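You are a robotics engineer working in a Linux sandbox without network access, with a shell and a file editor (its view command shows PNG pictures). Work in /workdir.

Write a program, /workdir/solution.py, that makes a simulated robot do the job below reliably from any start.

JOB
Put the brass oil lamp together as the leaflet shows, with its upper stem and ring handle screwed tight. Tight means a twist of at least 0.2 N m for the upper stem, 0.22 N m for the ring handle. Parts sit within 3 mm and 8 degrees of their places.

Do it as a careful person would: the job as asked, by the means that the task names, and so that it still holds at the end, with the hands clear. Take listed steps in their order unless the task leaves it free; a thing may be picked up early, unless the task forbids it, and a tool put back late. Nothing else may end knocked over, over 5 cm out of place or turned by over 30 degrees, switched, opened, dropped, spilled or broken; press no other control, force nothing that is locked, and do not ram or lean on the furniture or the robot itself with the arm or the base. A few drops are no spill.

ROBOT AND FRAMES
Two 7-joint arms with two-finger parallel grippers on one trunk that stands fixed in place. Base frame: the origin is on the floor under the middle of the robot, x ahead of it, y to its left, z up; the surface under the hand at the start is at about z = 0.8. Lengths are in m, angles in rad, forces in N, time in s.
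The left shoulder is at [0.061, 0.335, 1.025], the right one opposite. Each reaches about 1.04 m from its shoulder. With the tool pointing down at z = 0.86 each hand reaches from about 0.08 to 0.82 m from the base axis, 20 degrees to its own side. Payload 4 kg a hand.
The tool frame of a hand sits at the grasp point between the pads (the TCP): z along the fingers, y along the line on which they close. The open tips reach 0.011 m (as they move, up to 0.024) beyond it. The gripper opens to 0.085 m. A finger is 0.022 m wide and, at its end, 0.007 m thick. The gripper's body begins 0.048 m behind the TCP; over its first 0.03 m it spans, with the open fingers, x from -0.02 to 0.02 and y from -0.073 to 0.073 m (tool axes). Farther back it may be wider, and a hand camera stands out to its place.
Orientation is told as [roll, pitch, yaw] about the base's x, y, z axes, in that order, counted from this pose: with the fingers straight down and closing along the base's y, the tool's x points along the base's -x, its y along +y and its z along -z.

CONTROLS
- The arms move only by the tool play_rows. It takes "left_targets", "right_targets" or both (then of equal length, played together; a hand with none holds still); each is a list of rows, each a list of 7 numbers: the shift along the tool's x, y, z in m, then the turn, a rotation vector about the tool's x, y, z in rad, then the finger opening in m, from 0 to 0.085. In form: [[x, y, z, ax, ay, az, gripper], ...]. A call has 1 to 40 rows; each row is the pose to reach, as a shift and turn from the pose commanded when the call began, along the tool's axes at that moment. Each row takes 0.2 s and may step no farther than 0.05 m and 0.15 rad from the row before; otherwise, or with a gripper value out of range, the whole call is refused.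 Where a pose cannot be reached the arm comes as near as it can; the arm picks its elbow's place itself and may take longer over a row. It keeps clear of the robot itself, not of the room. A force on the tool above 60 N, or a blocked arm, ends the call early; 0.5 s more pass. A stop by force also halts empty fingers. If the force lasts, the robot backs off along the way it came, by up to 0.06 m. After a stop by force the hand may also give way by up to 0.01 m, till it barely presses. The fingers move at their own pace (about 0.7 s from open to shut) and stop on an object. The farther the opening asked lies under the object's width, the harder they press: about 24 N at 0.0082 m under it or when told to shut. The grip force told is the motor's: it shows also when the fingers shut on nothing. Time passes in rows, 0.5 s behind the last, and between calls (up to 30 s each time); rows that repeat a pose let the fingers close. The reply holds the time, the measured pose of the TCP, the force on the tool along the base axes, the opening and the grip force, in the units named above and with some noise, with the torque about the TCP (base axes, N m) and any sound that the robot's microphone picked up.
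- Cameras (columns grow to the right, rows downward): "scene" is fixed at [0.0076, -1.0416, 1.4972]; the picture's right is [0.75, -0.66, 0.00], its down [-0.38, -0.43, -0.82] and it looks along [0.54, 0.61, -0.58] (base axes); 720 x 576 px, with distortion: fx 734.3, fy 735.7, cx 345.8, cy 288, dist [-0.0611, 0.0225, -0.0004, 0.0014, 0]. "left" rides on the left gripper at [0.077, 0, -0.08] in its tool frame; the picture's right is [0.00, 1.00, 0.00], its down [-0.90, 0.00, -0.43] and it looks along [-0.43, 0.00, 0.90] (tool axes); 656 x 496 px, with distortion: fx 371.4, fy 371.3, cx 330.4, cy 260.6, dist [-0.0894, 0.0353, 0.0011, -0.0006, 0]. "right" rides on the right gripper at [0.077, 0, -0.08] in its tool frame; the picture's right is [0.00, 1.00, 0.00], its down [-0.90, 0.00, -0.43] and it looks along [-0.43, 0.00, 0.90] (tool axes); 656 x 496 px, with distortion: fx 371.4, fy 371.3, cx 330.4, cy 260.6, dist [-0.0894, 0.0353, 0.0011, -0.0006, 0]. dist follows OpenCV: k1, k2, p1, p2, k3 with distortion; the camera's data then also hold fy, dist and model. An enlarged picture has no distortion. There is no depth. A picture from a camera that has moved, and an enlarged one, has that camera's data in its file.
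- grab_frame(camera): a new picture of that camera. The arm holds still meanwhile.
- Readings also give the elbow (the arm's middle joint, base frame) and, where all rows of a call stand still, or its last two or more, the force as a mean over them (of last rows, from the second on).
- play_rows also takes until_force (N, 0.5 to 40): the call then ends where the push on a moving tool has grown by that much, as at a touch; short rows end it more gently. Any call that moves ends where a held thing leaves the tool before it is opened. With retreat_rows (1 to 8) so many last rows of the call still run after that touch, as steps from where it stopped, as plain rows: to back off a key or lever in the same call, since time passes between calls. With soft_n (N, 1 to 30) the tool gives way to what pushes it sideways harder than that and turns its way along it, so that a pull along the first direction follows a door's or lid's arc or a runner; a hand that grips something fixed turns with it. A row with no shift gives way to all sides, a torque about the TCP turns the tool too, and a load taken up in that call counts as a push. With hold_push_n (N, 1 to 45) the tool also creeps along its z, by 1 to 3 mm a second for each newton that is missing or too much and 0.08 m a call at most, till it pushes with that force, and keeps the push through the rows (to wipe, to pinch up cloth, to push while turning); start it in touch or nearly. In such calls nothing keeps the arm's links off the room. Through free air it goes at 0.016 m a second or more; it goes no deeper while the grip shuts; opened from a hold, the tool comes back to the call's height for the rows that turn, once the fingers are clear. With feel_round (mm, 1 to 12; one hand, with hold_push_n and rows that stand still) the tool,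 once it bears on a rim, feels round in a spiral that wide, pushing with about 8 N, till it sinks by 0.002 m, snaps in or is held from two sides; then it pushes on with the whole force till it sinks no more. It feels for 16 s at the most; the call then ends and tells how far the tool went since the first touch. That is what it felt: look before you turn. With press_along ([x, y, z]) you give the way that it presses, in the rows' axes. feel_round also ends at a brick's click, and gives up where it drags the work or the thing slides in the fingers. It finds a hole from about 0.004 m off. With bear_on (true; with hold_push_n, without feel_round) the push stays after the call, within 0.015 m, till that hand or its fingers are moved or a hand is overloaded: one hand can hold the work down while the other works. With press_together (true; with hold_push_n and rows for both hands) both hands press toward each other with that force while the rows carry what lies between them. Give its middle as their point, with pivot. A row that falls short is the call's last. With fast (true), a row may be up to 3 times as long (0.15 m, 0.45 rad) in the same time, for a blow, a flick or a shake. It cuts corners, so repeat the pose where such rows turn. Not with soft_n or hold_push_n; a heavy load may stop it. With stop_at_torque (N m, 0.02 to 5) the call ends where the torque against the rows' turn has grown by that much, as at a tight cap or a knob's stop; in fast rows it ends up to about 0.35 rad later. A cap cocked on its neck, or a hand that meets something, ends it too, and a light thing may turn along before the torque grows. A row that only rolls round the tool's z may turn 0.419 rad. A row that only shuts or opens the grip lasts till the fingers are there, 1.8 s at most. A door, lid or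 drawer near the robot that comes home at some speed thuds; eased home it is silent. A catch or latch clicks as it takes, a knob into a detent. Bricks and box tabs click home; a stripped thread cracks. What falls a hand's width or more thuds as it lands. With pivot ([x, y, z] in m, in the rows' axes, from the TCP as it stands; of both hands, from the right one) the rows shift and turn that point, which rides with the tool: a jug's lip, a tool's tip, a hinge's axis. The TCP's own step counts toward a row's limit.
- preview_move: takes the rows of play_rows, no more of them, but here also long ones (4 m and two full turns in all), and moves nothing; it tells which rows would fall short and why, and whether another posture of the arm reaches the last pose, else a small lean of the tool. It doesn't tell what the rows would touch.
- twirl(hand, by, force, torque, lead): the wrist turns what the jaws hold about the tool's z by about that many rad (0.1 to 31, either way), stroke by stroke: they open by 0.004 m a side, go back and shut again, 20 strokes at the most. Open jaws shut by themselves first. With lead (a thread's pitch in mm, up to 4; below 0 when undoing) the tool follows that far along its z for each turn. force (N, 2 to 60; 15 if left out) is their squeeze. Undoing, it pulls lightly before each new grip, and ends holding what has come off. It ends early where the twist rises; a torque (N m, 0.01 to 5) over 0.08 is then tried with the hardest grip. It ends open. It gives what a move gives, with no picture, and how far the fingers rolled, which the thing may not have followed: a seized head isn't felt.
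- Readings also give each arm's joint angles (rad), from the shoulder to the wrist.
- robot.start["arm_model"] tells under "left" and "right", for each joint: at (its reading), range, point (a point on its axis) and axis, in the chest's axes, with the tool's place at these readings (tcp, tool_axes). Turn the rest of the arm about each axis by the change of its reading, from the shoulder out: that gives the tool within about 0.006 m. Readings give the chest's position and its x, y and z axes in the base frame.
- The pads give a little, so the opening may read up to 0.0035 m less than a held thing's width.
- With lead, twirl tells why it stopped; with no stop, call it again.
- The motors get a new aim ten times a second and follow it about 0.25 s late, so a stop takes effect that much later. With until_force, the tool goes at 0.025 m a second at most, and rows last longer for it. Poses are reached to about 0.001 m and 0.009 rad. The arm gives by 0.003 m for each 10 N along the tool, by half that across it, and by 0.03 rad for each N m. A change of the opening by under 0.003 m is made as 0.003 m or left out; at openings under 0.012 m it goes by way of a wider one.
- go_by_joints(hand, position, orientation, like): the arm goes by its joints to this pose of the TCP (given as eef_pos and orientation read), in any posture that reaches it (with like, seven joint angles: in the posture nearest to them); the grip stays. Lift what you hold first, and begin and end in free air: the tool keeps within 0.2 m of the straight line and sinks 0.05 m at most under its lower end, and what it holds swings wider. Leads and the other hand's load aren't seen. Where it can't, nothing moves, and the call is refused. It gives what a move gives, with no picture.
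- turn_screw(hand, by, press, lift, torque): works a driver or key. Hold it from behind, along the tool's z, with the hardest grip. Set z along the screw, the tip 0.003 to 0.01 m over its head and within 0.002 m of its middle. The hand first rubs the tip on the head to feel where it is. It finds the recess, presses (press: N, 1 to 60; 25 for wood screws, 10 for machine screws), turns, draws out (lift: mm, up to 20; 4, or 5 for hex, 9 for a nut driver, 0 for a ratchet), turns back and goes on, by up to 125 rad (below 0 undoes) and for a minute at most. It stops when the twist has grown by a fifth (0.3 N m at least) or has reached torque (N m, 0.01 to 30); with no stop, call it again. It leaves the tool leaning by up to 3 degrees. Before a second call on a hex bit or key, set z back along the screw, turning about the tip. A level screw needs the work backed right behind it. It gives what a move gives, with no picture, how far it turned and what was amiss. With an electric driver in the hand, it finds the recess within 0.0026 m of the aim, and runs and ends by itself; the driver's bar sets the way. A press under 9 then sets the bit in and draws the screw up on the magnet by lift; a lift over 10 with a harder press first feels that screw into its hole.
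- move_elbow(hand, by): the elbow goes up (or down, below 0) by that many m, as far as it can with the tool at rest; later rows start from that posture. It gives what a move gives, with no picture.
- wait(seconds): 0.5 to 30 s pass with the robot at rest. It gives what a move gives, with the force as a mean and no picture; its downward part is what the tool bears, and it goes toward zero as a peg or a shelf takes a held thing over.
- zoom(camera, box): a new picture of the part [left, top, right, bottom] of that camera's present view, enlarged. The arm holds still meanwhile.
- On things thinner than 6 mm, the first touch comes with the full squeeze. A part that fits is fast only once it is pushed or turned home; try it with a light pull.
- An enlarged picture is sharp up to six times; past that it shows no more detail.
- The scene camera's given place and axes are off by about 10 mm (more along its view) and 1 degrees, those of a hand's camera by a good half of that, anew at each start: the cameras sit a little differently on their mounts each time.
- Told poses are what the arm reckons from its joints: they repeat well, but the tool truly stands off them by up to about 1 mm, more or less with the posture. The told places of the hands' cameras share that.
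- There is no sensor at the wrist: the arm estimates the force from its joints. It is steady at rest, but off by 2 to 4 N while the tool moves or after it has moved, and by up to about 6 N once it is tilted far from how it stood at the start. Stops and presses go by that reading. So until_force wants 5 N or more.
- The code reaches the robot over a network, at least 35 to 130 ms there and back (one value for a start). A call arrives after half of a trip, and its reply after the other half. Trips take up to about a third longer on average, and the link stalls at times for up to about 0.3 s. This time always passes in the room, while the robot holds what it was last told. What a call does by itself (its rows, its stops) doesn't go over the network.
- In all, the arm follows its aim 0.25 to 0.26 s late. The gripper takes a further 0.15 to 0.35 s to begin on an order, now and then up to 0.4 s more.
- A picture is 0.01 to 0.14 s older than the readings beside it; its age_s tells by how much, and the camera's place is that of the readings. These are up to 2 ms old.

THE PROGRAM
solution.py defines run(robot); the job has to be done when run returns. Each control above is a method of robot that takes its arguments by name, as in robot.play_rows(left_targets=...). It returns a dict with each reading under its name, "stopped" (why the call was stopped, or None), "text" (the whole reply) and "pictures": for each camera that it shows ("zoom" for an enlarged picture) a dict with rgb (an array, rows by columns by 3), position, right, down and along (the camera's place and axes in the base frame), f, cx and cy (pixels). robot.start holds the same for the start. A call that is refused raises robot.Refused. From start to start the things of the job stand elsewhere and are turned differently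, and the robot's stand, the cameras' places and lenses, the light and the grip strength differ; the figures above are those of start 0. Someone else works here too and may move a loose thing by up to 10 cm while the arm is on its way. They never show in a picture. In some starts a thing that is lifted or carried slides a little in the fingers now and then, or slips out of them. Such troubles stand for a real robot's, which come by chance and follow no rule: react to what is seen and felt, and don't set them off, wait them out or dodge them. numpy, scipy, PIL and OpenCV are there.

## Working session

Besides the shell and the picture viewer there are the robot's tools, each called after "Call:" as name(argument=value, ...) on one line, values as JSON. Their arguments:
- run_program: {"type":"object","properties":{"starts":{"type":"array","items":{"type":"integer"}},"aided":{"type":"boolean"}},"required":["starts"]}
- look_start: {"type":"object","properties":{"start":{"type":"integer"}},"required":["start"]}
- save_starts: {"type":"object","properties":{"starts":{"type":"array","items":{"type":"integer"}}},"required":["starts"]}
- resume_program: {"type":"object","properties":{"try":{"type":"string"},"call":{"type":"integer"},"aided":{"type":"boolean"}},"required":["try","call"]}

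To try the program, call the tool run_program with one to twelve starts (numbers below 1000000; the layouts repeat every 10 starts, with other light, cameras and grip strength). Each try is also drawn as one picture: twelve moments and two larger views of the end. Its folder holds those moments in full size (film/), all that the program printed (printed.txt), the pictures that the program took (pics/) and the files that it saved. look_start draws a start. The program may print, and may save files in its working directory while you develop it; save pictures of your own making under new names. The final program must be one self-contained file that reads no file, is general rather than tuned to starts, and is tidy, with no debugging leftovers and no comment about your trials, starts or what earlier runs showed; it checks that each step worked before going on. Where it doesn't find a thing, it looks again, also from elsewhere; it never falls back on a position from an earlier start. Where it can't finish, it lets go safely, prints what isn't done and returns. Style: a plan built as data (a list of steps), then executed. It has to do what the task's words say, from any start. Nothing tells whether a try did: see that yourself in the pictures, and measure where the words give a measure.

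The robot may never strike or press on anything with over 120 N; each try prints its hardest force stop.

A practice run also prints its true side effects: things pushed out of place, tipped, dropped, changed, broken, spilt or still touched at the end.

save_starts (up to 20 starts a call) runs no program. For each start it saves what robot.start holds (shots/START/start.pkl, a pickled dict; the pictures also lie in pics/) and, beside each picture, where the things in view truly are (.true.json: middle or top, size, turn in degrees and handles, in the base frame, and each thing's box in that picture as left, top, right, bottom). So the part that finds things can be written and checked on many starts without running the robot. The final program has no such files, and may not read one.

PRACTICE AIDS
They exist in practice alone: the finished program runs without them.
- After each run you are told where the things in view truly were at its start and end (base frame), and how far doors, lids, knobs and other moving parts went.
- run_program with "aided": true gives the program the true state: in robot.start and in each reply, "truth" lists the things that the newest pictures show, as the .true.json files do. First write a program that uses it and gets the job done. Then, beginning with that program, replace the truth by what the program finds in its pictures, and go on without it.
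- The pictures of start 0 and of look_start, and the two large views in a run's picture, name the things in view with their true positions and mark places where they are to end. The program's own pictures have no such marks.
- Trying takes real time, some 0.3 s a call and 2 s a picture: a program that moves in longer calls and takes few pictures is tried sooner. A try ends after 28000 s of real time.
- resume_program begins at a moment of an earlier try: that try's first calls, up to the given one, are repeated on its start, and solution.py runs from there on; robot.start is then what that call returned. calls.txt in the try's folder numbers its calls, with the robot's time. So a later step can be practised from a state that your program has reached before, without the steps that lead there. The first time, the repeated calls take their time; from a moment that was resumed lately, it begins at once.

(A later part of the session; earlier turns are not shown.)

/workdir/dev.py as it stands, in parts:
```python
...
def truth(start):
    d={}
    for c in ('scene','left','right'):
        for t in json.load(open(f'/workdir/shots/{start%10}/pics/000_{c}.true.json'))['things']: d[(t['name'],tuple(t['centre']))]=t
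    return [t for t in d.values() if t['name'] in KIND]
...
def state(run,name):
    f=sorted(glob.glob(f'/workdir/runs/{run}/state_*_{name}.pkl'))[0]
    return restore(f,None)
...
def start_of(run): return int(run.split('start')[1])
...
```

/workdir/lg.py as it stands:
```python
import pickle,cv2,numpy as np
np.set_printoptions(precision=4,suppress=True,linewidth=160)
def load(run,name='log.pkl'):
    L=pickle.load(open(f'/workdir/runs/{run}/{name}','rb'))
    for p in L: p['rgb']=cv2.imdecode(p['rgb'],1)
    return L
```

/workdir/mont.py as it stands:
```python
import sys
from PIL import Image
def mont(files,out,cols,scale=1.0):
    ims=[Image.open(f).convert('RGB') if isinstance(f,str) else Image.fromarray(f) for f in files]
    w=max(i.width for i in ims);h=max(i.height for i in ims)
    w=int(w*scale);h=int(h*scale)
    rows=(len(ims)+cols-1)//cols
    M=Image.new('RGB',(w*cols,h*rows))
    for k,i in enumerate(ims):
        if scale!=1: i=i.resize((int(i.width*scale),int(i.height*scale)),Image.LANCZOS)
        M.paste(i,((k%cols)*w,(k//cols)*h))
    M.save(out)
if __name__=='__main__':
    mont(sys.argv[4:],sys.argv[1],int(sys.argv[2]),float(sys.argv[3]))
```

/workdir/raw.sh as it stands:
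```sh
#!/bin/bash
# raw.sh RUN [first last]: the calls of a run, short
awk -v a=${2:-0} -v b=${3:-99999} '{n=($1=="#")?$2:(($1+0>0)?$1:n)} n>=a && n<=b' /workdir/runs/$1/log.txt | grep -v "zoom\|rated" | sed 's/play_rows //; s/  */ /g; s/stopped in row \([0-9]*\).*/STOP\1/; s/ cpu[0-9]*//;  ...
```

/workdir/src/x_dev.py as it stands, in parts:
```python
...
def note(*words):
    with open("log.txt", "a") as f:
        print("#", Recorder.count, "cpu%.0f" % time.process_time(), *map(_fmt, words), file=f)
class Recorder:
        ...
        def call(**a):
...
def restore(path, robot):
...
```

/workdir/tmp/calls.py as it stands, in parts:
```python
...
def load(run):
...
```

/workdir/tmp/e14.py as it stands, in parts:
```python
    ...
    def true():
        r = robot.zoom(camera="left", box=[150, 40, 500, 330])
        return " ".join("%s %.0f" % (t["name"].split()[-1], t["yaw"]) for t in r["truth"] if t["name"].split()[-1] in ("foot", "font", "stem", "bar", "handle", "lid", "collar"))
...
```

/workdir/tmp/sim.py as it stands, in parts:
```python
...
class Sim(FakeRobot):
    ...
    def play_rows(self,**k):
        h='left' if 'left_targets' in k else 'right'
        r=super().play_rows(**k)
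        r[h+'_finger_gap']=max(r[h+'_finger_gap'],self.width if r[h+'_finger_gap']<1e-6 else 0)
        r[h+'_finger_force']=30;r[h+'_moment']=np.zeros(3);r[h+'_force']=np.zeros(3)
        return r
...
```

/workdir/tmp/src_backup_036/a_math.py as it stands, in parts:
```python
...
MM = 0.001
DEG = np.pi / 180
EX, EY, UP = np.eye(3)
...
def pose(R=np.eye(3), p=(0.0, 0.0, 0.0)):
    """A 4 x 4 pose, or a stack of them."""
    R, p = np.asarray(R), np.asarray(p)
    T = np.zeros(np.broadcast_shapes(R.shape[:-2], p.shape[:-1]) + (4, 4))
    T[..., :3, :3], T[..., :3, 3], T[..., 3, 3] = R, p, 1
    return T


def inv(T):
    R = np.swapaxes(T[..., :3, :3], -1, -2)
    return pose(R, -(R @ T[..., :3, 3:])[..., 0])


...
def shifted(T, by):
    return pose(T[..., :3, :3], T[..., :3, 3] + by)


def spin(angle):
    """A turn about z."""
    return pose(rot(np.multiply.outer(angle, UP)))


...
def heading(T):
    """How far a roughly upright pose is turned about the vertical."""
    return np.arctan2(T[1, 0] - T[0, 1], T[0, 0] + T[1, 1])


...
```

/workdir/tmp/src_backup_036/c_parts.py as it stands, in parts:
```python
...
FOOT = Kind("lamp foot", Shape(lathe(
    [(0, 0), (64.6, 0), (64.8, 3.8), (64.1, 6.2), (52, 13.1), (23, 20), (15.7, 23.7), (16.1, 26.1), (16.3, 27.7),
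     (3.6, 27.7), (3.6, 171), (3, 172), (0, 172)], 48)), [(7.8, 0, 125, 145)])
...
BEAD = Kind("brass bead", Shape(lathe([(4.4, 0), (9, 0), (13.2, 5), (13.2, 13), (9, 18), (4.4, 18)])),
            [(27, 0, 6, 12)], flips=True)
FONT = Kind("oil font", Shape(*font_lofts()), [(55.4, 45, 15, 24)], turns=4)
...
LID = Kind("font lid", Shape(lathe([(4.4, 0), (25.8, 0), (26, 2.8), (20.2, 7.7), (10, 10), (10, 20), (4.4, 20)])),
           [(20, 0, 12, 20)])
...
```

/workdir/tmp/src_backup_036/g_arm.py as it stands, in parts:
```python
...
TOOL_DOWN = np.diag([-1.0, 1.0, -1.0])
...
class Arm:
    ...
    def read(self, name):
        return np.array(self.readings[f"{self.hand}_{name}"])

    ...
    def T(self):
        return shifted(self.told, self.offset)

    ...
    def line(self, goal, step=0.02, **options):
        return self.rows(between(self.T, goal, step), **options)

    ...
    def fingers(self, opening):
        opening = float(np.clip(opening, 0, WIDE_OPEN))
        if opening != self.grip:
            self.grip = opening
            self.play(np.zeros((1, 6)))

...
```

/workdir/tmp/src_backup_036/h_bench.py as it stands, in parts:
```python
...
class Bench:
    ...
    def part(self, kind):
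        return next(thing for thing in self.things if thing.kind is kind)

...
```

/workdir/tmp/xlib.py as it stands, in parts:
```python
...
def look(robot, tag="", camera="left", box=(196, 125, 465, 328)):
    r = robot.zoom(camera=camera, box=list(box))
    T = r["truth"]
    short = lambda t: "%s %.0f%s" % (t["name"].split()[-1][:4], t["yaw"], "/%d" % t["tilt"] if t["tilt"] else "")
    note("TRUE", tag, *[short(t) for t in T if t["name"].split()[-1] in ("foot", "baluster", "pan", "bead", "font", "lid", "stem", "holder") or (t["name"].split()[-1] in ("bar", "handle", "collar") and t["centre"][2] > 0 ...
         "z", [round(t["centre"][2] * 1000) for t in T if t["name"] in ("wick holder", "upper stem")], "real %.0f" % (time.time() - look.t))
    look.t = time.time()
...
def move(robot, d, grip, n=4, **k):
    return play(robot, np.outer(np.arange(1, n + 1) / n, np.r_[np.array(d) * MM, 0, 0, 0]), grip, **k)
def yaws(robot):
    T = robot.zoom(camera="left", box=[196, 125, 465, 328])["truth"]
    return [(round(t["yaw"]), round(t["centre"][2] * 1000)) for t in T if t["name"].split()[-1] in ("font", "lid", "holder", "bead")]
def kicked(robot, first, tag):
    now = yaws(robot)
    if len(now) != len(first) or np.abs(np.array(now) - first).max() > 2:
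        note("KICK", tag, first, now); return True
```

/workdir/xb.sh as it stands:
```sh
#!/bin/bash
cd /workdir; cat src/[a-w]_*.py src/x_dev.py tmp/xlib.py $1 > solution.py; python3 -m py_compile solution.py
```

```bash
cd /workdir
cat > tmp/x11.py <<'EOF'
def timed(robot, tag, n=1, s=0.5):
    out = []
    for _ in range(n):
        t = time.time(); r = robot.wait(seconds=s); out.append((time.time() - t) / s)
    note("TIME", tag, out, "z", r["right_eef_pos"][2] * 1000, "gap", r["right_finger_gap"] * 1000, r["right_finger_force"], r["right_force"])
def run(robot):
    robot = Recorder(robot)
    go = lambda g: robot.play_rows(right_targets=[[0, 0, 0, 0, 0, 0, g]])
    first = yaws(robot)
    def trial():
        timed(robot, "idle")
        r = robot.play_rows(right_targets=[[0, 0, k * 0.5 * MM, 0, 0, 0, 0.036] for k in range(1, 25)], until_force=5)
        timed(robot, "touch", 3)
        if kicked(robot, first, "touch"): return
        for n in range(16):
            go(0.023); go(0.036)
            if n % 4 == 3:
                timed(robot, "open")
                if kicked(robot, first, n): return
        for by in (2.0, 5.0, 5.0):
            a = np.r_[0, np.linspace(0, by, 14)[1:]]
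            robot.play_rows(right_targets=np.c_[np.outer(a, (0, 0, 1.25 * MM / (2 * np.pi), 0, 0, 1)), 0.023 + 0 * a].tolist())
            look(robot, "wound")
            a = np.r_[0, np.linspace(0, -5.0, 14)[1:]]
            robot.play_rows(right_targets=np.c_[np.outer(a, (0, 0, 0, 0, 0, 1)), 0.036 + 0 * a].tolist())
            look(robot, "back"); timed(robot, "back")
    trial()
    go(0.044)
    move(robot, (0, 0, -40), 0.044, 2)
EOF
./xb.sh tmp/x11.py
```

```text
(no output)
```

Call:
resume_program(try="036_start51", call=500, aided=true)

```text
start 51: the program ran to its end; ended at 863 s after 19 calls; force stops 0; side effects: velon wick0 on the floor; velon wick2 on the floor; picture: runs/043_start51/film.png
truly, at the start (base frame, m): lamp foot middle [0.7, -0.01, 0.886], turned -90.0 degrees; baluster middle [0.585, 0.2, 0.833], turned -90.0 degrees; drip pan middle [0.68, 0.355, 0.821], turned -96.0 degrees; brass bead middle [0.562, 0.123, 0.823], turned -165.0 degrees; oil font middle [0.71, 0.16, 0.834], turned -45.0 degrees; wick holder middle [0.57, 0.32, 0.822], turned -90.0 degrees; wick holder middle [0.57, 0.27, 0.822], turned -90.0 degrees; wick holder middle [0.556, 0.382, 0.808], turned 177.0 degrees; wick holder middle [0.62, 0.27, 0.822], turned -90.0 degrees; font lid middle [0.605, -0.134, 0.824], turned 150.0 degrees; shade bar middle [0.666, -0.206, 0.822], turned -93.0 degrees; fluted collar middle [0.659, -0.337, 0.82], turned -157.0 degrees; lamp shade middle [0.752, -0.181, 0.85], turned -3.0 degrees; lamp shade middle [0.748, -0.256, 0.85], turned -3.0 degrees; upper stem middle [0.567, -0.24, 0.826], turned 90.0 degrees; ring handle middle [0.711, -0.264, 0.822], turned -39.0 degrees
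truly, at the end (base frame, m): lamp foot middle [0.583, -0.035, 0.886], turned -76.0 degrees; baluster middle [0.583, -0.035, 0.847], turned -110.0 degrees; drip pan middle [0.583, -0.035, 0.874], turned 142.0 degrees; brass bead middle [0.583, -0.034, 0.891], turned -147.0 degrees; oil font middle [0.584, -0.035, 0.92], turned -35.0 degrees; wick holder middle [0.595, -0.37, 0.008], turned -163.0 degrees; wick holder middle [0.55, -0.083, 0.946], turned -94.0 degrees; wick holder middle [0.712, -0.157, 0.008], turned -146.0 degrees; wick holder middle [0.536, -0.002, 0.946], turned -59.0 degrees; font lid middle [0.584, -0.035, 0.95], turned 106.0 degrees; shade bar middle [0.666, -0.206, 0.822], turned -93.0 degrees; fluted collar middle [0.659, -0.337, 0.82], turned -157.0 degrees; lamp shade middle [0.752, -0.181, 0.85], turned -3.0 degrees; lamp shade middle [0.748, -0.256, 0.85], turned -3.0 degrees; upper stem middle [0.583, -0.035, 1.003], turned -85.0 degrees; ring handle middle [0.711, -0.264, 0.822], turned -39.0 degrees
```

```bash
cd /workdir && grep -E "^#|TEXT|TOUCH" runs/043_start51/log.txt | cut -c1-250 | sed 's/foot -76 balu -110 pan 141 //'
```

```text
# 2 cpu1 TIME idle (2.11) z 998.90 gap 44.70 0.10 (-0.80 -1.00 0.80)
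3 t847 play_rows r n24 [ 0.  0. 12.  0.  0.  0. 36.] {'until_force': 5} -> [583.3 -35.3 992.5] F [-1.4 -1.   2.5] M [ 0.14 -0.16  0.08] gap 35.7/0 stopped in row 20 (right hand): TOUCH
# 6 cpu1 TIME touch (5.59 6.65 7.04) z 992.50 gap 35.70 0.00 (-0.80 -0.80 1.70)
    TEXT heard: thud, thud, thud, thud
    TEXT heard: thud, thud, thud
# 16 cpu1 TIME open (2.04) z 992.50 gap 36.00 0.10 (-0.80 -1.20 1.20)
# 17 cpu1 KICK 3 ((-147 891) (-30 920) (-92 946) (-151 946) (72 946) (-121 946) (127 950)) ((-147 891) (-35 920) (-163 8) (-94 946) (-146 8) (-59 946) (106 950))
```

```bash
cd /workdir && W=170 ./raw.sh 043_start51 4 16 | cut -c1-130; python3 - <<'EOF'
s=open('/workdir/tmp/x11.py').read()
s=s.replace('''        timed(robot, "touch", 3)
''','''        move(robot, (0, 0, 2.0), 0.036, 2)
        timed(robot, "touch", 6)
''').replace('''            go(0.023); go(0.036)
''','''            t = time.time(); go(0.023); t1 = time.time(); go(0.036); note("real", t1 - t, time.time() - t1)
''').replace("if n % 4 == 3:","if n % 2 == 1:")
open('/workdir/tmp/x11.py','w').write(s)
EOF
./xb.sh tmp/x11.py
```

```text
4 t848 wait r {'seconds': 0.5} -> [583.5 -35.2 992.5] F [-0.9 -0.8 1.8] M [ 0.16 -0.15 0.08] gap 35.7/0 
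5 t849 wait r {'seconds': 0.5} -> [583.5 -35.2 992.5] F [-0.8 -0.7 1.8] M [ 0.14 -0.14 0.06] gap 35.7/0 
6 t850 wait r {'seconds': 0.5} -> [583.5 -35.2 992.5] F [-0.8 -0.8 1.7] M [ 0.13 -0.13 0.08] gap 35.7/0 
# 6 TIME touch (5.59 6.65 7.04) z 992.50 gap 35.70 0.00 (-0.80 -0.80 1.70)
8 t851 r n1 [g23.] -> [583.6 -35.5 992.5] F [-0.9 -1.5 1.7] M [ 0.22 -0.21 -0.01] gap 25.5/17 
9 t852 r n1 [g36.] -> [583.6 -35.5 992.5] F [-0.5 -1.4 1.2] M [ 0.26 -0.09 0.01] gap 36.0/0 
 TEXT heard: thud, thud, thud, thud
10 t854 r n1 [g23.] -> [583.6 -35.5 992.5] F [-0.5 -1.3 1.3] M [ 0.25 -0.08 0.02] gap 25.5/18 
 TEXT heard: thud, thud, thud
11 t855 r n1 [g36.] -> [583.6 -35.5 992.5] F [-0.6 -1.4 1.3] M [ 0.25 -0.09 0.01] gap 36.0/0 
12 t856 r n1 [g23.] -> [583.6 -35.5 992.5] F [-0.7 -1.3 1.3] M [ 0.23 -0.12 0. ] gap 25.5/17 
13 t858 r n1 [g36.] -> [583.6 -35.5 992.5] F [-0.6 -1.3 1.2] M [ 0.23 -0.11 0.01] gap 36.0/0 
14 t859 r n1 [g23.] -> [583.6 -35.5 992.5] F [-0.8 -1.1 1.3] M [ 0.18 -0.13 0.01] gap 25.5/18 
15 t860 r n1 [g36.] -> [583.6 -35.5 992.5] F [-0.7 -1.2 1.2] M [ 0.18 -0.1 0.02] gap 36.0/0 
16 t861 wait r {'seconds': 0.5} -> [583.6 -35.5 992.5] F [-0.8 -1.2 1.2] M [ 0.2 -0.12 -0.01] gap 36.0/0 
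# 16 TIME open (2.04) z 992.50 gap 36.00 0.10 (-0.80 -1.20 1.20)
```

Call:
resume_program(try="036_start51", call=500, aided=true)

```text
start 51: the program ran to its end; ended at 875 s after 31 calls; force stops 0; side effects: none; picture: runs/044_start51/film.png
truly, at the start (base frame, m): lamp foot middle [0.7, -0.01, 0.886], turned -90.0 degrees; baluster middle [0.585, 0.2, 0.833], turned -90.0 degrees; drip pan middle [0.68, 0.355, 0.821], turned -96.0 degrees; brass bead middle [0.562, 0.123, 0.823], turned -165.0 degrees; oil font middle [0.71, 0.16, 0.834], turned -45.0 degrees; wick holder middle [0.57, 0.32, 0.822], turned -90.0 degrees; wick holder middle [0.57, 0.27, 0.822], turned -90.0 degrees; wick holder middle [0.556, 0.382, 0.808], turned 177.0 degrees; wick holder middle [0.62, 0.27, 0.822], turned -90.0 degrees; font lid middle [0.605, -0.134, 0.824], turned 150.0 degrees; shade bar middle [0.666, -0.206, 0.822], turned -93.0 degrees; fluted collar middle [0.659, -0.337, 0.82], turned -157.0 degrees; lamp shade middle [0.752, -0.181, 0.85], turned -3.0 degrees; lamp shade middle [0.748, -0.256, 0.85], turned -3.0 degrees; upper stem middle [0.567, -0.24, 0.826], turned 90.0 degrees; ring handle middle [0.711, -0.264, 0.822], turned -39.0 degrees
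truly, at the end (base frame, m): lamp foot middle [0.583, -0.035, 0.886], turned -76.0 degrees; baluster middle [0.584, -0.035, 0.847], turned -110.0 degrees; drip pan middle [0.583, -0.035, 0.874], turned 140.0 degrees; brass bead middle [0.583, -0.035, 0.891], turned -147.0 degrees; oil font middle [0.583, -0.035, 0.92], turned -26.0 degrees; wick holder middle [0.635, -0.06, 0.946], turned -5.0 degrees; wick holder middle [0.081, 0.214, 0.054], turned -78.0 degrees; wick holder middle [0.664, -0.008, 0.808], turned -48.0 degrees; wick holder middle [0.53, -0.009, 0.946], turned 107.0 degrees; font lid middle [0.583, -0.035, 0.95], turned 127.0 degrees; shade bar middle [0.666, -0.206, 0.822], turned -93.0 degrees; fluted collar middle [0.659, -0.337, 0.82], turned -157.0 degrees; lamp shade middle [0.752, -0.181, 0.85], turned -3.0 degrees; lamp shade middle [0.748, -0.256, 0.85], turned -3.0 degrees; upper stem middle [0.583, -0.035, 1.003], turned -84.0 degrees; ring handle middle [0.711, -0.264, 0.822], turned -39.0 degrees
```

```bash
cd /workdir && grep -E "^#|TEXT|TOUCH" runs/044_start51/log.txt | grep -v real\ [0-9]*\\. | cut -c1-250 | sed 's/foot -76 balu -110 pan 141 //'
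```

```text
# 2 cpu1 TIME idle (2.15) z 998.90 gap 44.70 0.10 (-0.80 -1.00 0.80)
3 t847 play_rows r n24 [ 0.  0. 12.  0.  0.  0. 36.] {'until_force': 5} -> [583.3 -35.3 992.5] F [-1.4 -1.   2.5] M [ 0.14 -0.16  0.08] gap 35.7/0 stopped in row 20 (right hand): TOUCH
# 10 cpu1 TIME touch (6.10 6.12 5.54 6.11 6.76 6.93) z 992.40 gap 35.70 0.10 (-1.20 -0.90 4.60)
# 16 cpu1 TIME open (6.74) z 992.40 gap 36.00 0.10 (-0.70 -0.80 4.30)
# 22 cpu1 TIME open (5.50) z 992.40 gap 36.00 0.10 (-0.60 -2.30 2.50)
    TEXT heard: thud, thud
# 28 cpu1 TIME open (6.26) z 992.40 gap 36.00 0.10 (-2.00 -1.90 1.60)
# 29 cpu1 KICK 5 ((-147 891) (-30 920) (-92 946) (-151 946) (72 946) (-121 946) (127 950)) ((-147 891) (-26 920) (-5 946) (-78 54) (-48 808) (107 946) (127 950))
```

```bash
cd /workdir
cat > tmp/d2.py <<'EOF'
import re,sys
for run in ['031_start41','031_start43','031_start45']+['036_start5%d'%i for i in range(10)]:
    L=[l for l in open(f'/workdir/runs/{run}/log.txt') if l.startswith('#')]
    end=next(i for i,l in enumerate(L) if ' screw ' in l)
    L=L[:end]
    out=[];kind=None
    for l in L:
        w=l.split()
        if w[3]=='sight': kind=w[4]+w[5]
        if w[3] in('slide','entry') and kind and ('font' in kind or 'wick' in kind or 'bead' in kind):
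            v=re.findall(r'-?\d+\.\d*',l.split('[')[1]); last=(kind,[round(float(x),1) for x in v],w[4])
            if w[3]=='slide': out.append('%s%s%s'%(kind[:1] if 'oil' not in kind else 'F',last[1],'!' if w[4]=='True' else ''))
    print(run[4:], ' '.join(out).replace(', ',','))
EOF
python3 -m tmp.d2; grep "check wick" runs/036_start51/log.txt | awk '$2>=430 && $2<=500' | sed 's/ cpu[0-9]*//; s/  */ /g' | cut -c1-120
```

```text
start41 b[0.2,-0.1,2.2] F[0.0,0.1,1.3] w[0.3,-0.2,1.9] w[-0.0,-0.4,1.5] w[-0.2,0.6,2.7] w[0.2,0.1,2.3] f[0.1,-0.5,1.4]
start43 b[0.2,0.2,1.9] F[0.4,-0.5,1.6] w[0.5,-0.2,2.1] w[0.2,-0.1,1.3] w[0.3,0.5,2.4] w[0.9,-0.3,2.3] f[0.0,-0.3,2.2]
start45 b[0.8,0.8,2.9] F[-0.5,-0.1,1.6] w[-0.3,0.1,1.6] w[0.5,0.2,2.2] w[-0.2,0.4,1.4] w[-0.1,0.1,2.7] f[0.2,-0.1,1.8]
start50 b[-0.2,-0.8,2.5] F[-0.1,0.4,2.2] w[-0.7,0.1,1.9] w[0.6,0.0,2.5] w[0.3,0.1,2.5] w[-0.1,0.1,2.4] f[0.5,-1.3,2.1]
start51 b[0.3,-0.2,1.5] F[-0.7,0.2,1.2] w[0.3,0.2,1.8] w[0.2,0.4,2.1] w[0.3,0.1,2.5] w[0.4,0.3,2.1] f[-0.3,0.2,1.8]
start52 b[-0.2,-0.6,1.6] F[0.1,-0.2,1.6] w[0.2,0.0,2.5] w[0.6,-0.0,2.8] w[-0.1,-0.3,1.8] w[-0.2,-0.4,1.9] f[0.4,0.1,1.8]
start53 b[0.7,-0.3,1.7] F[-0.3,0.6,1.6] w[0.4,-0.1,2.2] w[0.3,-0.6,1.9] w[0.1,0.2,1.5] w[0.6,0.2,2.5] f[-0.2,-0.1,1.8]
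start54 b[-0.1,0.1,2.5] F[0.4,-0.8,1.8] w[-0.2,-0.2,2.0] w[-0.1,0.0,2.0] w[0.2,-0.2,1.6] w[0.1,0.1,1.2] f[-0.2,-0.3,1.1]
start55 b[0.2,0.1,2.0] F[0.2,-0.2,1.7] w[-0.0,-0.3,1.9] w[0.2,-0.1,2.1] w[-0.0,-0.3,1.9] w[-0.5,0.1,2.2] f[0.2,0.2,1.7]
start56 b[-0.4,0.1,2.5] F[0.1,0.0,1.9] w[0.5,-0.1,2.6] w[0.2,0.3,1.5] w[0.1,0.2,1.5] w[0.1,0.0,2.2] f[-0.1,-0.2,1.5]
start57 b[-0.2,-0.2,1.6] F[0.2,0.4,2.8] w[0.3,0.1,1.6] w[-0.1,0.3,2.5] w[0.4,0.5,2.1] w[0.1,-0.0,1.7] f[-0.1,0.5,2.2]
start58 b[-0.5,0.0,2.2] F[-0.4,-0.1,1.8] w[0.2,0.1,1.8] w[0.2,-0.3,1.6] w[0.1,0.2,1.9] w[0.2,0.0,1.5] f[0.4,-0.0,2.5]
start59 b[0.2,0.1,1.6] F[0.1,-0.2,2.0] w[-0.8,0.1,2.8] w[0.4,-0.1,1.8] w[0.2,-0.4,2.0] w[0.2,0.1,1.4] f[0.2,0.5,1.7]
# 465 check wick holder [0.53 0.68] [83. 75.] [0.51 0.39 0.05] [ 0.59 0.2 -0.22]
# 465 check wick holder [0.69 0.58] [83. 87.] [0.45 0.23 0.21] [-0.55 -0.47 0.29]
# 465 check wick holder [0.57 0.61] [79. 92.] [ 0.58 -0.01 -0.28] [ 0.93 -0.23 0.04]
# 465 check wick holder [0.64 0.61] [82. 92.] [0.2 0.37 0.08] [-0.24 -0.66 -0.08]
# 489 check wick holder [0.66 0.73] [80. 79.] [ 0.88 -0.07 0.32] [-1.28 -0.58 -0.08]
# 489 check wick holder [0.74 0.61] [76. 76.] [ 0.67 -0.02 -0.18] [-0.61 0.04 0.12]
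# 489 check wick holder [0.59 0.65] [74. 39.] [ 0.43 0.12 -0.37] [0.28 0.46 0.08]
# 489 check wick holder [0.66 0.59] [83. 35.] [ 0.03 0.49 -0.1 ] [0.42 0.02 0.09]
```

```bash
cd /workdir && cat > tmp/d3.py <<'EOF'
from dev import *
for run in ['031_start41','031_start43','031_start45','031_start40','031_start42']+['036_start5%d'%i for i in range(10)]:
    try: b0=state(run,'survey')[0]; b1=state(run,'s10')[0]
    except Exception as e: print(run,'-',e); continue
    tr={t['name']:t for t in truth(start_of(run))}
    Y={}
    for k in (FOOT,BEAD,FONT,LID):
        a,c=b0.part(k).T,b1.part(k).T
        Y[k]=tr[k.name]['yaw']+heading(c@inv(a))/DEG if a[2,2]>.99 else np.nan
    f=b1.part(FOOT).T[:3,3]/MM
    print(run[4:],'spot %.0f %.0f'%tuple(f[:2]),'bead %.0f font %.0f lid %.0f | font-bead %.0f lid-font %.0f | font heading mod 90: %.0f'%(Y[BEAD],Y[FONT],Y[LID],(Y[FONT]-Y[BEAD])%90,(Y[LID]-Y[FONT])%90,heading(b1.part(FONT).T)/DEG%90))
EOF
python3 -m tmp.d3; python3 - <<'EOF'
import json
for s in range(10):
    d={}
    for c in ('scene','left','right'):
        for t in json.load(open(f'/workdir/shots/{s}/pics/000_{c}.true.json'))['things']: d[t['name']]=t
    print(s,[(n,d[n].get('size')) for n in ('oil font','brass bead','lamp foot') if n in d])
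print(d['oil font'])
EOF
```

```text
start41 spot 599 -30 bead -330 font 76 lid 225 | font-bead 46 lid-font 59 | font heading mod 90: 76
start43 spot 592 -38 bead -256 font 255 lid -127 | font-bead 62 lid-font 67 | font heading mod 90: 75
start45 spot 609 105 bead -50 font 74 lid -236 | font-bead 34 lid-font 51 | font heading mod 90: 74
start40 spot 556 -90 bead nan font 59 lid -197 | font-bead nan lid-font 14 | font heading mod 90: 59
031_start42 - list index out of range
start50 spot 570 -28 bead nan font 60 lid -123 | font-bead nan lid-font 87 | font heading mod 90: 60
start51 spot 582 -35 bead -330 font 59 lid 105 | font-bead 30 lid-font 46 | font heading mod 90: 60
start52 spot 592 -41 bead -262 font 75 lid 15 | font-bead 67 lid-font 30 | font heading mod 90: 75
start53 spot 524 -38 bead 89 font 239 lid -112 | font-bead 60 lid-font 9 | font heading mod 90: 59
start54 spot 607 -90 bead -170 font 60 lid -164 | font-bead 50 lid-font 46 | font heading mod 90: 60
start55 spot 536 75 bead 267 font 61 lid -236 | font-bead 64 lid-font 64 | font heading mod 90: 61
start56 spot 608 67 bead -136 font 105 lid nan | font-bead 61 lid-font nan | font heading mod 90: 15
start57 spot 587 -41 bead -246 font 61 lid -167 | font-bead 37 lid-font 42 | font heading mod 90: 61
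start58 spot 609 117 bead -313 font 76 lid 82 | font-bead 29 lid-font 6 | font heading mod 90: 75
start59 spot 562 68 bead -50 font 75 lid 22 | font-bead 35 lid-font 36 | font heading mod 90: 75
0 [('oil font', [0.134, 0.134, 0.04]), ('brass bead', [0.028, 0.026, 0.018]), ('lamp foot', [0.13, 0.13, 0.172])]
1 [('oil font', [0.134, 0.134, 0.04]), ('brass bead', [0.028, 0.026, 0.018]), ('lamp foot', [0.13, 0.13, 0.172])]
2 [('oil font', [0.134, 0.134, 0.04]), ('brass bead', [0.028, 0.026, 0.018]), ('lamp foot', [0.13, 0.13, 0.172])]
3 [('oil font', [0.134, 0.134, 0.04]), ('brass bead', [0.028, 0.026, 0.018]), ('lamp foot', [0.13, 0.13, 0.172])]
4 [('oil font', [0.134, 0.134, 0.04]), ('brass bead', [0.028, 0.026, 0.018]), ('lamp foot', [0.13, 0.13, 0.172])]
5 [('oil font', [0.134, 0.134, 0.04]), ('brass bead', [0.028, 0.026, 0.018]), ('lamp foot', [0.13, 0.13, 0.172])]
6 [('oil font', [0.134, 0.134, 0.04]), ('brass bead', [0.028, 0.026, 0.018]), ('lamp foot', [0.13, 0.13, 0.172])]
7 [('oil font', [0.134, 0.134, 0.04]), ('brass bead', [0.028, 0.026, 0.018]), ('lamp foot', [0.13, 0.13, 0.172])]
8 [('oil font', [0.134, 0.134, 0.04]), ('brass bead', [0.028, 0.026, 0.018]), ('lamp foot', [0.13, 0.13, 0.172])]
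9 [('oil font', [0.134, 0.134, 0.04]), ('brass bead', [0.028, 0.026, 0.018]), ('lamp foot', [0.13, 0.13, 0.172])]
{'name': 'oil font', 'centre': [0.66, 0.21, 0.834], 'size': [0.134, 0.134, 0.04], 'yaw': -45.0, 'tilt': 0, 'foot_top_z': [0.814, 0.854], 'box': [576, 318, 673, 390]}
```

```bash
cd /workdir && cat > tmp/x12.py <<'EOF'
def run(robot):
    robot = Recorder(robot)
    bench, arms = restore("/workdir/runs/036_start51/state_0489_s10.pkl", robot)
    arm = arms["right"]; arm.grip = 0.044; arm.call("wait", seconds=0.5)
    home = arm.T; c = home[:3, 3]
    look(robot, "start")
    arm.line(shifted(home, 0.085 * UP)); arm.fingers(0.0)
    def at(angle, z):
        R = spin(angle * DEG + np.pi)[:3, :3] @ TOOL_DOWN
        return pose(R, (c[0] + 0.058 * np.cos(angle * DEG), c[1] + 0.058 * np.sin(angle * DEG), z))
    h = heading(pose(home[:3, :3] @ TOOL_DOWN)) / DEG
    note("tool heading", h, arm.q)
    a = 150
    arm.line(at(a + 27, c[2] + 0.085)); arm.line(at(a + 27, 0.968), 0.01)
    for b in range(24, 0, -3): arm.line(at(a + b, 0.968), 0.001)
    arm.line(at(a + 14, 0.968), 0.003); arm.line(at(a + 14, c[2] + 0.085))
    look(robot, "pushed")
    arm.fingers(0.044); arm.line(shifted(home, 0.085 * UP)); arm.line(shifted(home, 0.01 * UP), 0.01); arm.line(shifted(home, -0.002 * UP), 0.003)
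    first = yaws(robot)
    for n in range(25):
        arm.fingers(0.023); robot.wait(seconds=2.5); arm.fingers(0.036)
        if n % 3 == 0 and kicked(robot, first, n): break
    look(robot, "end")
    arm.fingers(0.044); arm.line(shifted(home, 0.05 * UP))
EOF
./xb.sh tmp/x12.py
```

```text
(no output)
```

Call:
resume_program(try="036_start51", call=500, aided=true)

```text
start 51: the program ran to its end; ended at 1017 s after 109 calls; force stops 0; side effects: velon wick1 on the floor; picture: runs/045_start51/film.png
truly, at the start (base frame, m): lamp foot middle [0.7, -0.01, 0.886], turned -90.0 degrees; baluster middle [0.585, 0.2, 0.833], turned -90.0 degrees; drip pan middle [0.68, 0.355, 0.821], turned -96.0 degrees; brass bead middle [0.562, 0.123, 0.823], turned -165.0 degrees; oil font middle [0.71, 0.16, 0.834], turned -45.0 degrees; wick holder middle [0.57, 0.32, 0.822], turned -90.0 degrees; wick holder middle [0.57, 0.27, 0.822], turned -90.0 degrees; wick holder middle [0.556, 0.382, 0.808], turned 177.0 degrees; wick holder middle [0.62, 0.27, 0.822], turned -90.0 degrees; font lid middle [0.605, -0.134, 0.824], turned 150.0 degrees; shade bar middle [0.666, -0.206, 0.822], turned -93.0 degrees; fluted collar middle [0.659, -0.337, 0.82], turned -157.0 degrees; lamp shade middle [0.752, -0.181, 0.85], turned -3.0 degrees; lamp shade middle [0.748, -0.256, 0.85], turned -3.0 degrees; upper stem middle [0.567, -0.24, 0.826], turned 90.0 degrees; ring handle middle [0.711, -0.264, 0.822], turned -39.0 degrees
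truly, at the end (base frame, m): lamp foot middle [0.583, -0.035, 0.886], turned -76.0 degrees; baluster middle [0.583, -0.035, 0.847], turned -110.0 degrees; drip pan middle [0.583, -0.035, 0.874], turned 140.0 degrees; brass bead middle [0.583, -0.035, 0.891], turned -150.0 degrees; oil font middle [0.583, -0.035, 0.92], turned -46.0 degrees; wick holder middle [0.787, 0.036, 0.808], turned 103.0 degrees; wick holder middle [0.722, -0.051, 0.008], turned -97.0 degrees; wick holder middle [0.624, 0.005, 0.946], turned 9.0 degrees; wick holder middle [0.543, 0.007, 0.946], turned -173.0 degrees; font lid middle [0.583, -0.035, 0.95], turned 114.0 degrees; shade bar middle [0.666, -0.206, 0.822], turned -93.0 degrees; fluted collar middle [0.659, -0.337, 0.82], turned -157.0 degrees; lamp shade middle [0.752, -0.181, 0.85], turned -3.0 degrees; lamp shade middle [0.748, -0.256, 0.85], turned -3.0 degrees; upper stem middle [0.583, -0.035, 1.003], turned -83.0 degrees; ring handle middle [0.711, -0.264, 0.822], turned -39.0 degrees
```

```bash
cd /workdir && grep -E "^#|TEXT|TOUCH" runs/045_start51/log.txt | cut -c1-250 | sed 's/foot -76 balu -110 pan 141 //'
```

```text
# 491 cpu1 TRUE start bead -147 font -30 hold -92 hold -151 hold 72 hold -121 lid 127 stem -85 z (946 946 946 946 1003) real 4
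# 493 cpu1 tool heading -150.23 [ 0.41  0.8  -0.36  0.57  0.26  1.8  -0.09]
    TEXT heard: thud, thud, thud, thud
# 506 cpu1 TRUE pushed foot -76 balu -110 pan 140 bead -150 font -46 hold 103/90 hold -97/90 hold 9 hold -173 lid 114 stem -85 z (808 8 946 946 1003) real 48
# 596 cpu1 TRUE end foot -76 balu -110 pan 140 bead -150 font -46 hold 103/90 hold -97/90 hold 9 hold -173 lid 114 stem -83 z (808 8 946 946 1003) real 403
```

```bash
cd /workdir
W=150 ./raw.sh 045_start51 493 506 | cut -c1-140
```

```text
493 t845 r n1 [g0.] -> [ 583.3 -35.7 1084.2] F [-0.5 -2.3 -0.3] M [ 0.34 -0.14 -0.19] gap 0.0/25 
# 493 tool heading -150.23 [ 0.41 0.8 -0.36 0.57 0.26 1.8 -0.09]
494 t850 r n22 [ -48.78 -31.76 0.59 -0.36 -0.13 -147.13 0. ] -> [ 524.6 -32.5 1083.5] F [-0.6 -2.1 -0.5] M [ 0.33 -0.19 0.07] gap 0.0/26 
495 t853 r n12 [ 0.23 -0.17 115.44 0.12 0.4 0.14 0. ] -> [525.1 -32.7 967.7] F [ 0.2 -2.5 1.4] M [ 0.28 -0.01 0.03] gap 0.0/25 
496 t854 r n4 [-0.14 3.27 -0.37 -0.12 -0.11 2.91 0. ] -> [525.8 -29.1 968.3] F [-1. -2.7 1.5] M [ 0.34 -0.28 -0.07] gap 0.0/25 
497 t856 r n3 [ 0.26 2.66 0.24 -0.12 -0.11 3.1 0. ] -> [525.8 -26.7 968. ] F [ 0. -0.8 -0.1] M [ 0.08 -0.09 -0.06] gap 0.0/25 
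498 t857 r n4 [-0.05 3.31 -0.04 0.29 0.11 3.01 0. ] -> [526.1 -23.3 968.4] F [-1.7 -1.6 0.5] M [ 0.19 -0.33 -0.08] gap 0.0/25 
499 t858 r n3 [-0.38 2.95 0.35 0.11 -0.12 3.14 0. ] -> [527.3 -20.7 968.4] F [-1.6 -2.9 -0.1] M [ 0.37 -0.4 -0.13] gap 0.0/25 
500 t859 r n4 [0.2 3.18 0.34 0. 0. 2.82 0. ] -> [527.8 -17.4 967.8] F [-1.8 -4.5 0.7] M [ 0.73 -0.44 -0.08] gap 0.0/25 
501 t861 r n3 [-0.27 2.91 -0.26 0. 0. 3.12 0. ] -> [528.7 -14. 968.3] F [-0.2 -2. -0.9] M [ 0.34 -0.03 -0.14] gap 0.0/25 
502 t862 r n3 [-0.57 2.46 0.24 0. 0. 2.92 0. ] -> [530.1 -12.1 968.2] F [-0.6 -3.1 -0.9] M [ 0.3 -0.14 -0.06] gap 0.0/25 
 TEXT heard: thud, thud, thud, thud
503 t863 r n4 [-0.01 3.22 0.14 0. -0.11 2.99 0. ] -> [531.8 -9.4 968.4] F [-1.9 -2. 0. ] M [ 0.4 -0.44 -0.09] gap 0.0/25 
504 t864 r n4 [ -0.62 -11.03 0.37 -0.14 0.27 -10.99 0. ] -> [527. -19.1 967.5] F [-1.2 -0.4 1.3] M [ 0.07 -0.31 -0.03] gap 0.0/26 
505 t866 r n6 [ -0.45 -0.07 -116.4 0.11 0. 0.01 0. ] -> [ 527.1 -19.3 1084.8] F [-2.6 -2.7 -0.8] M [ 0.56 -0.39 -0.18] gap 0.0/25 
# 506 TRUE pushed foot -76 balu -110 pan 140 bead -150 font -46 hold 103/90 hold -97/90 hold 9 hold -173 lid 114 stem -85 z (808 8 946 946 1
```

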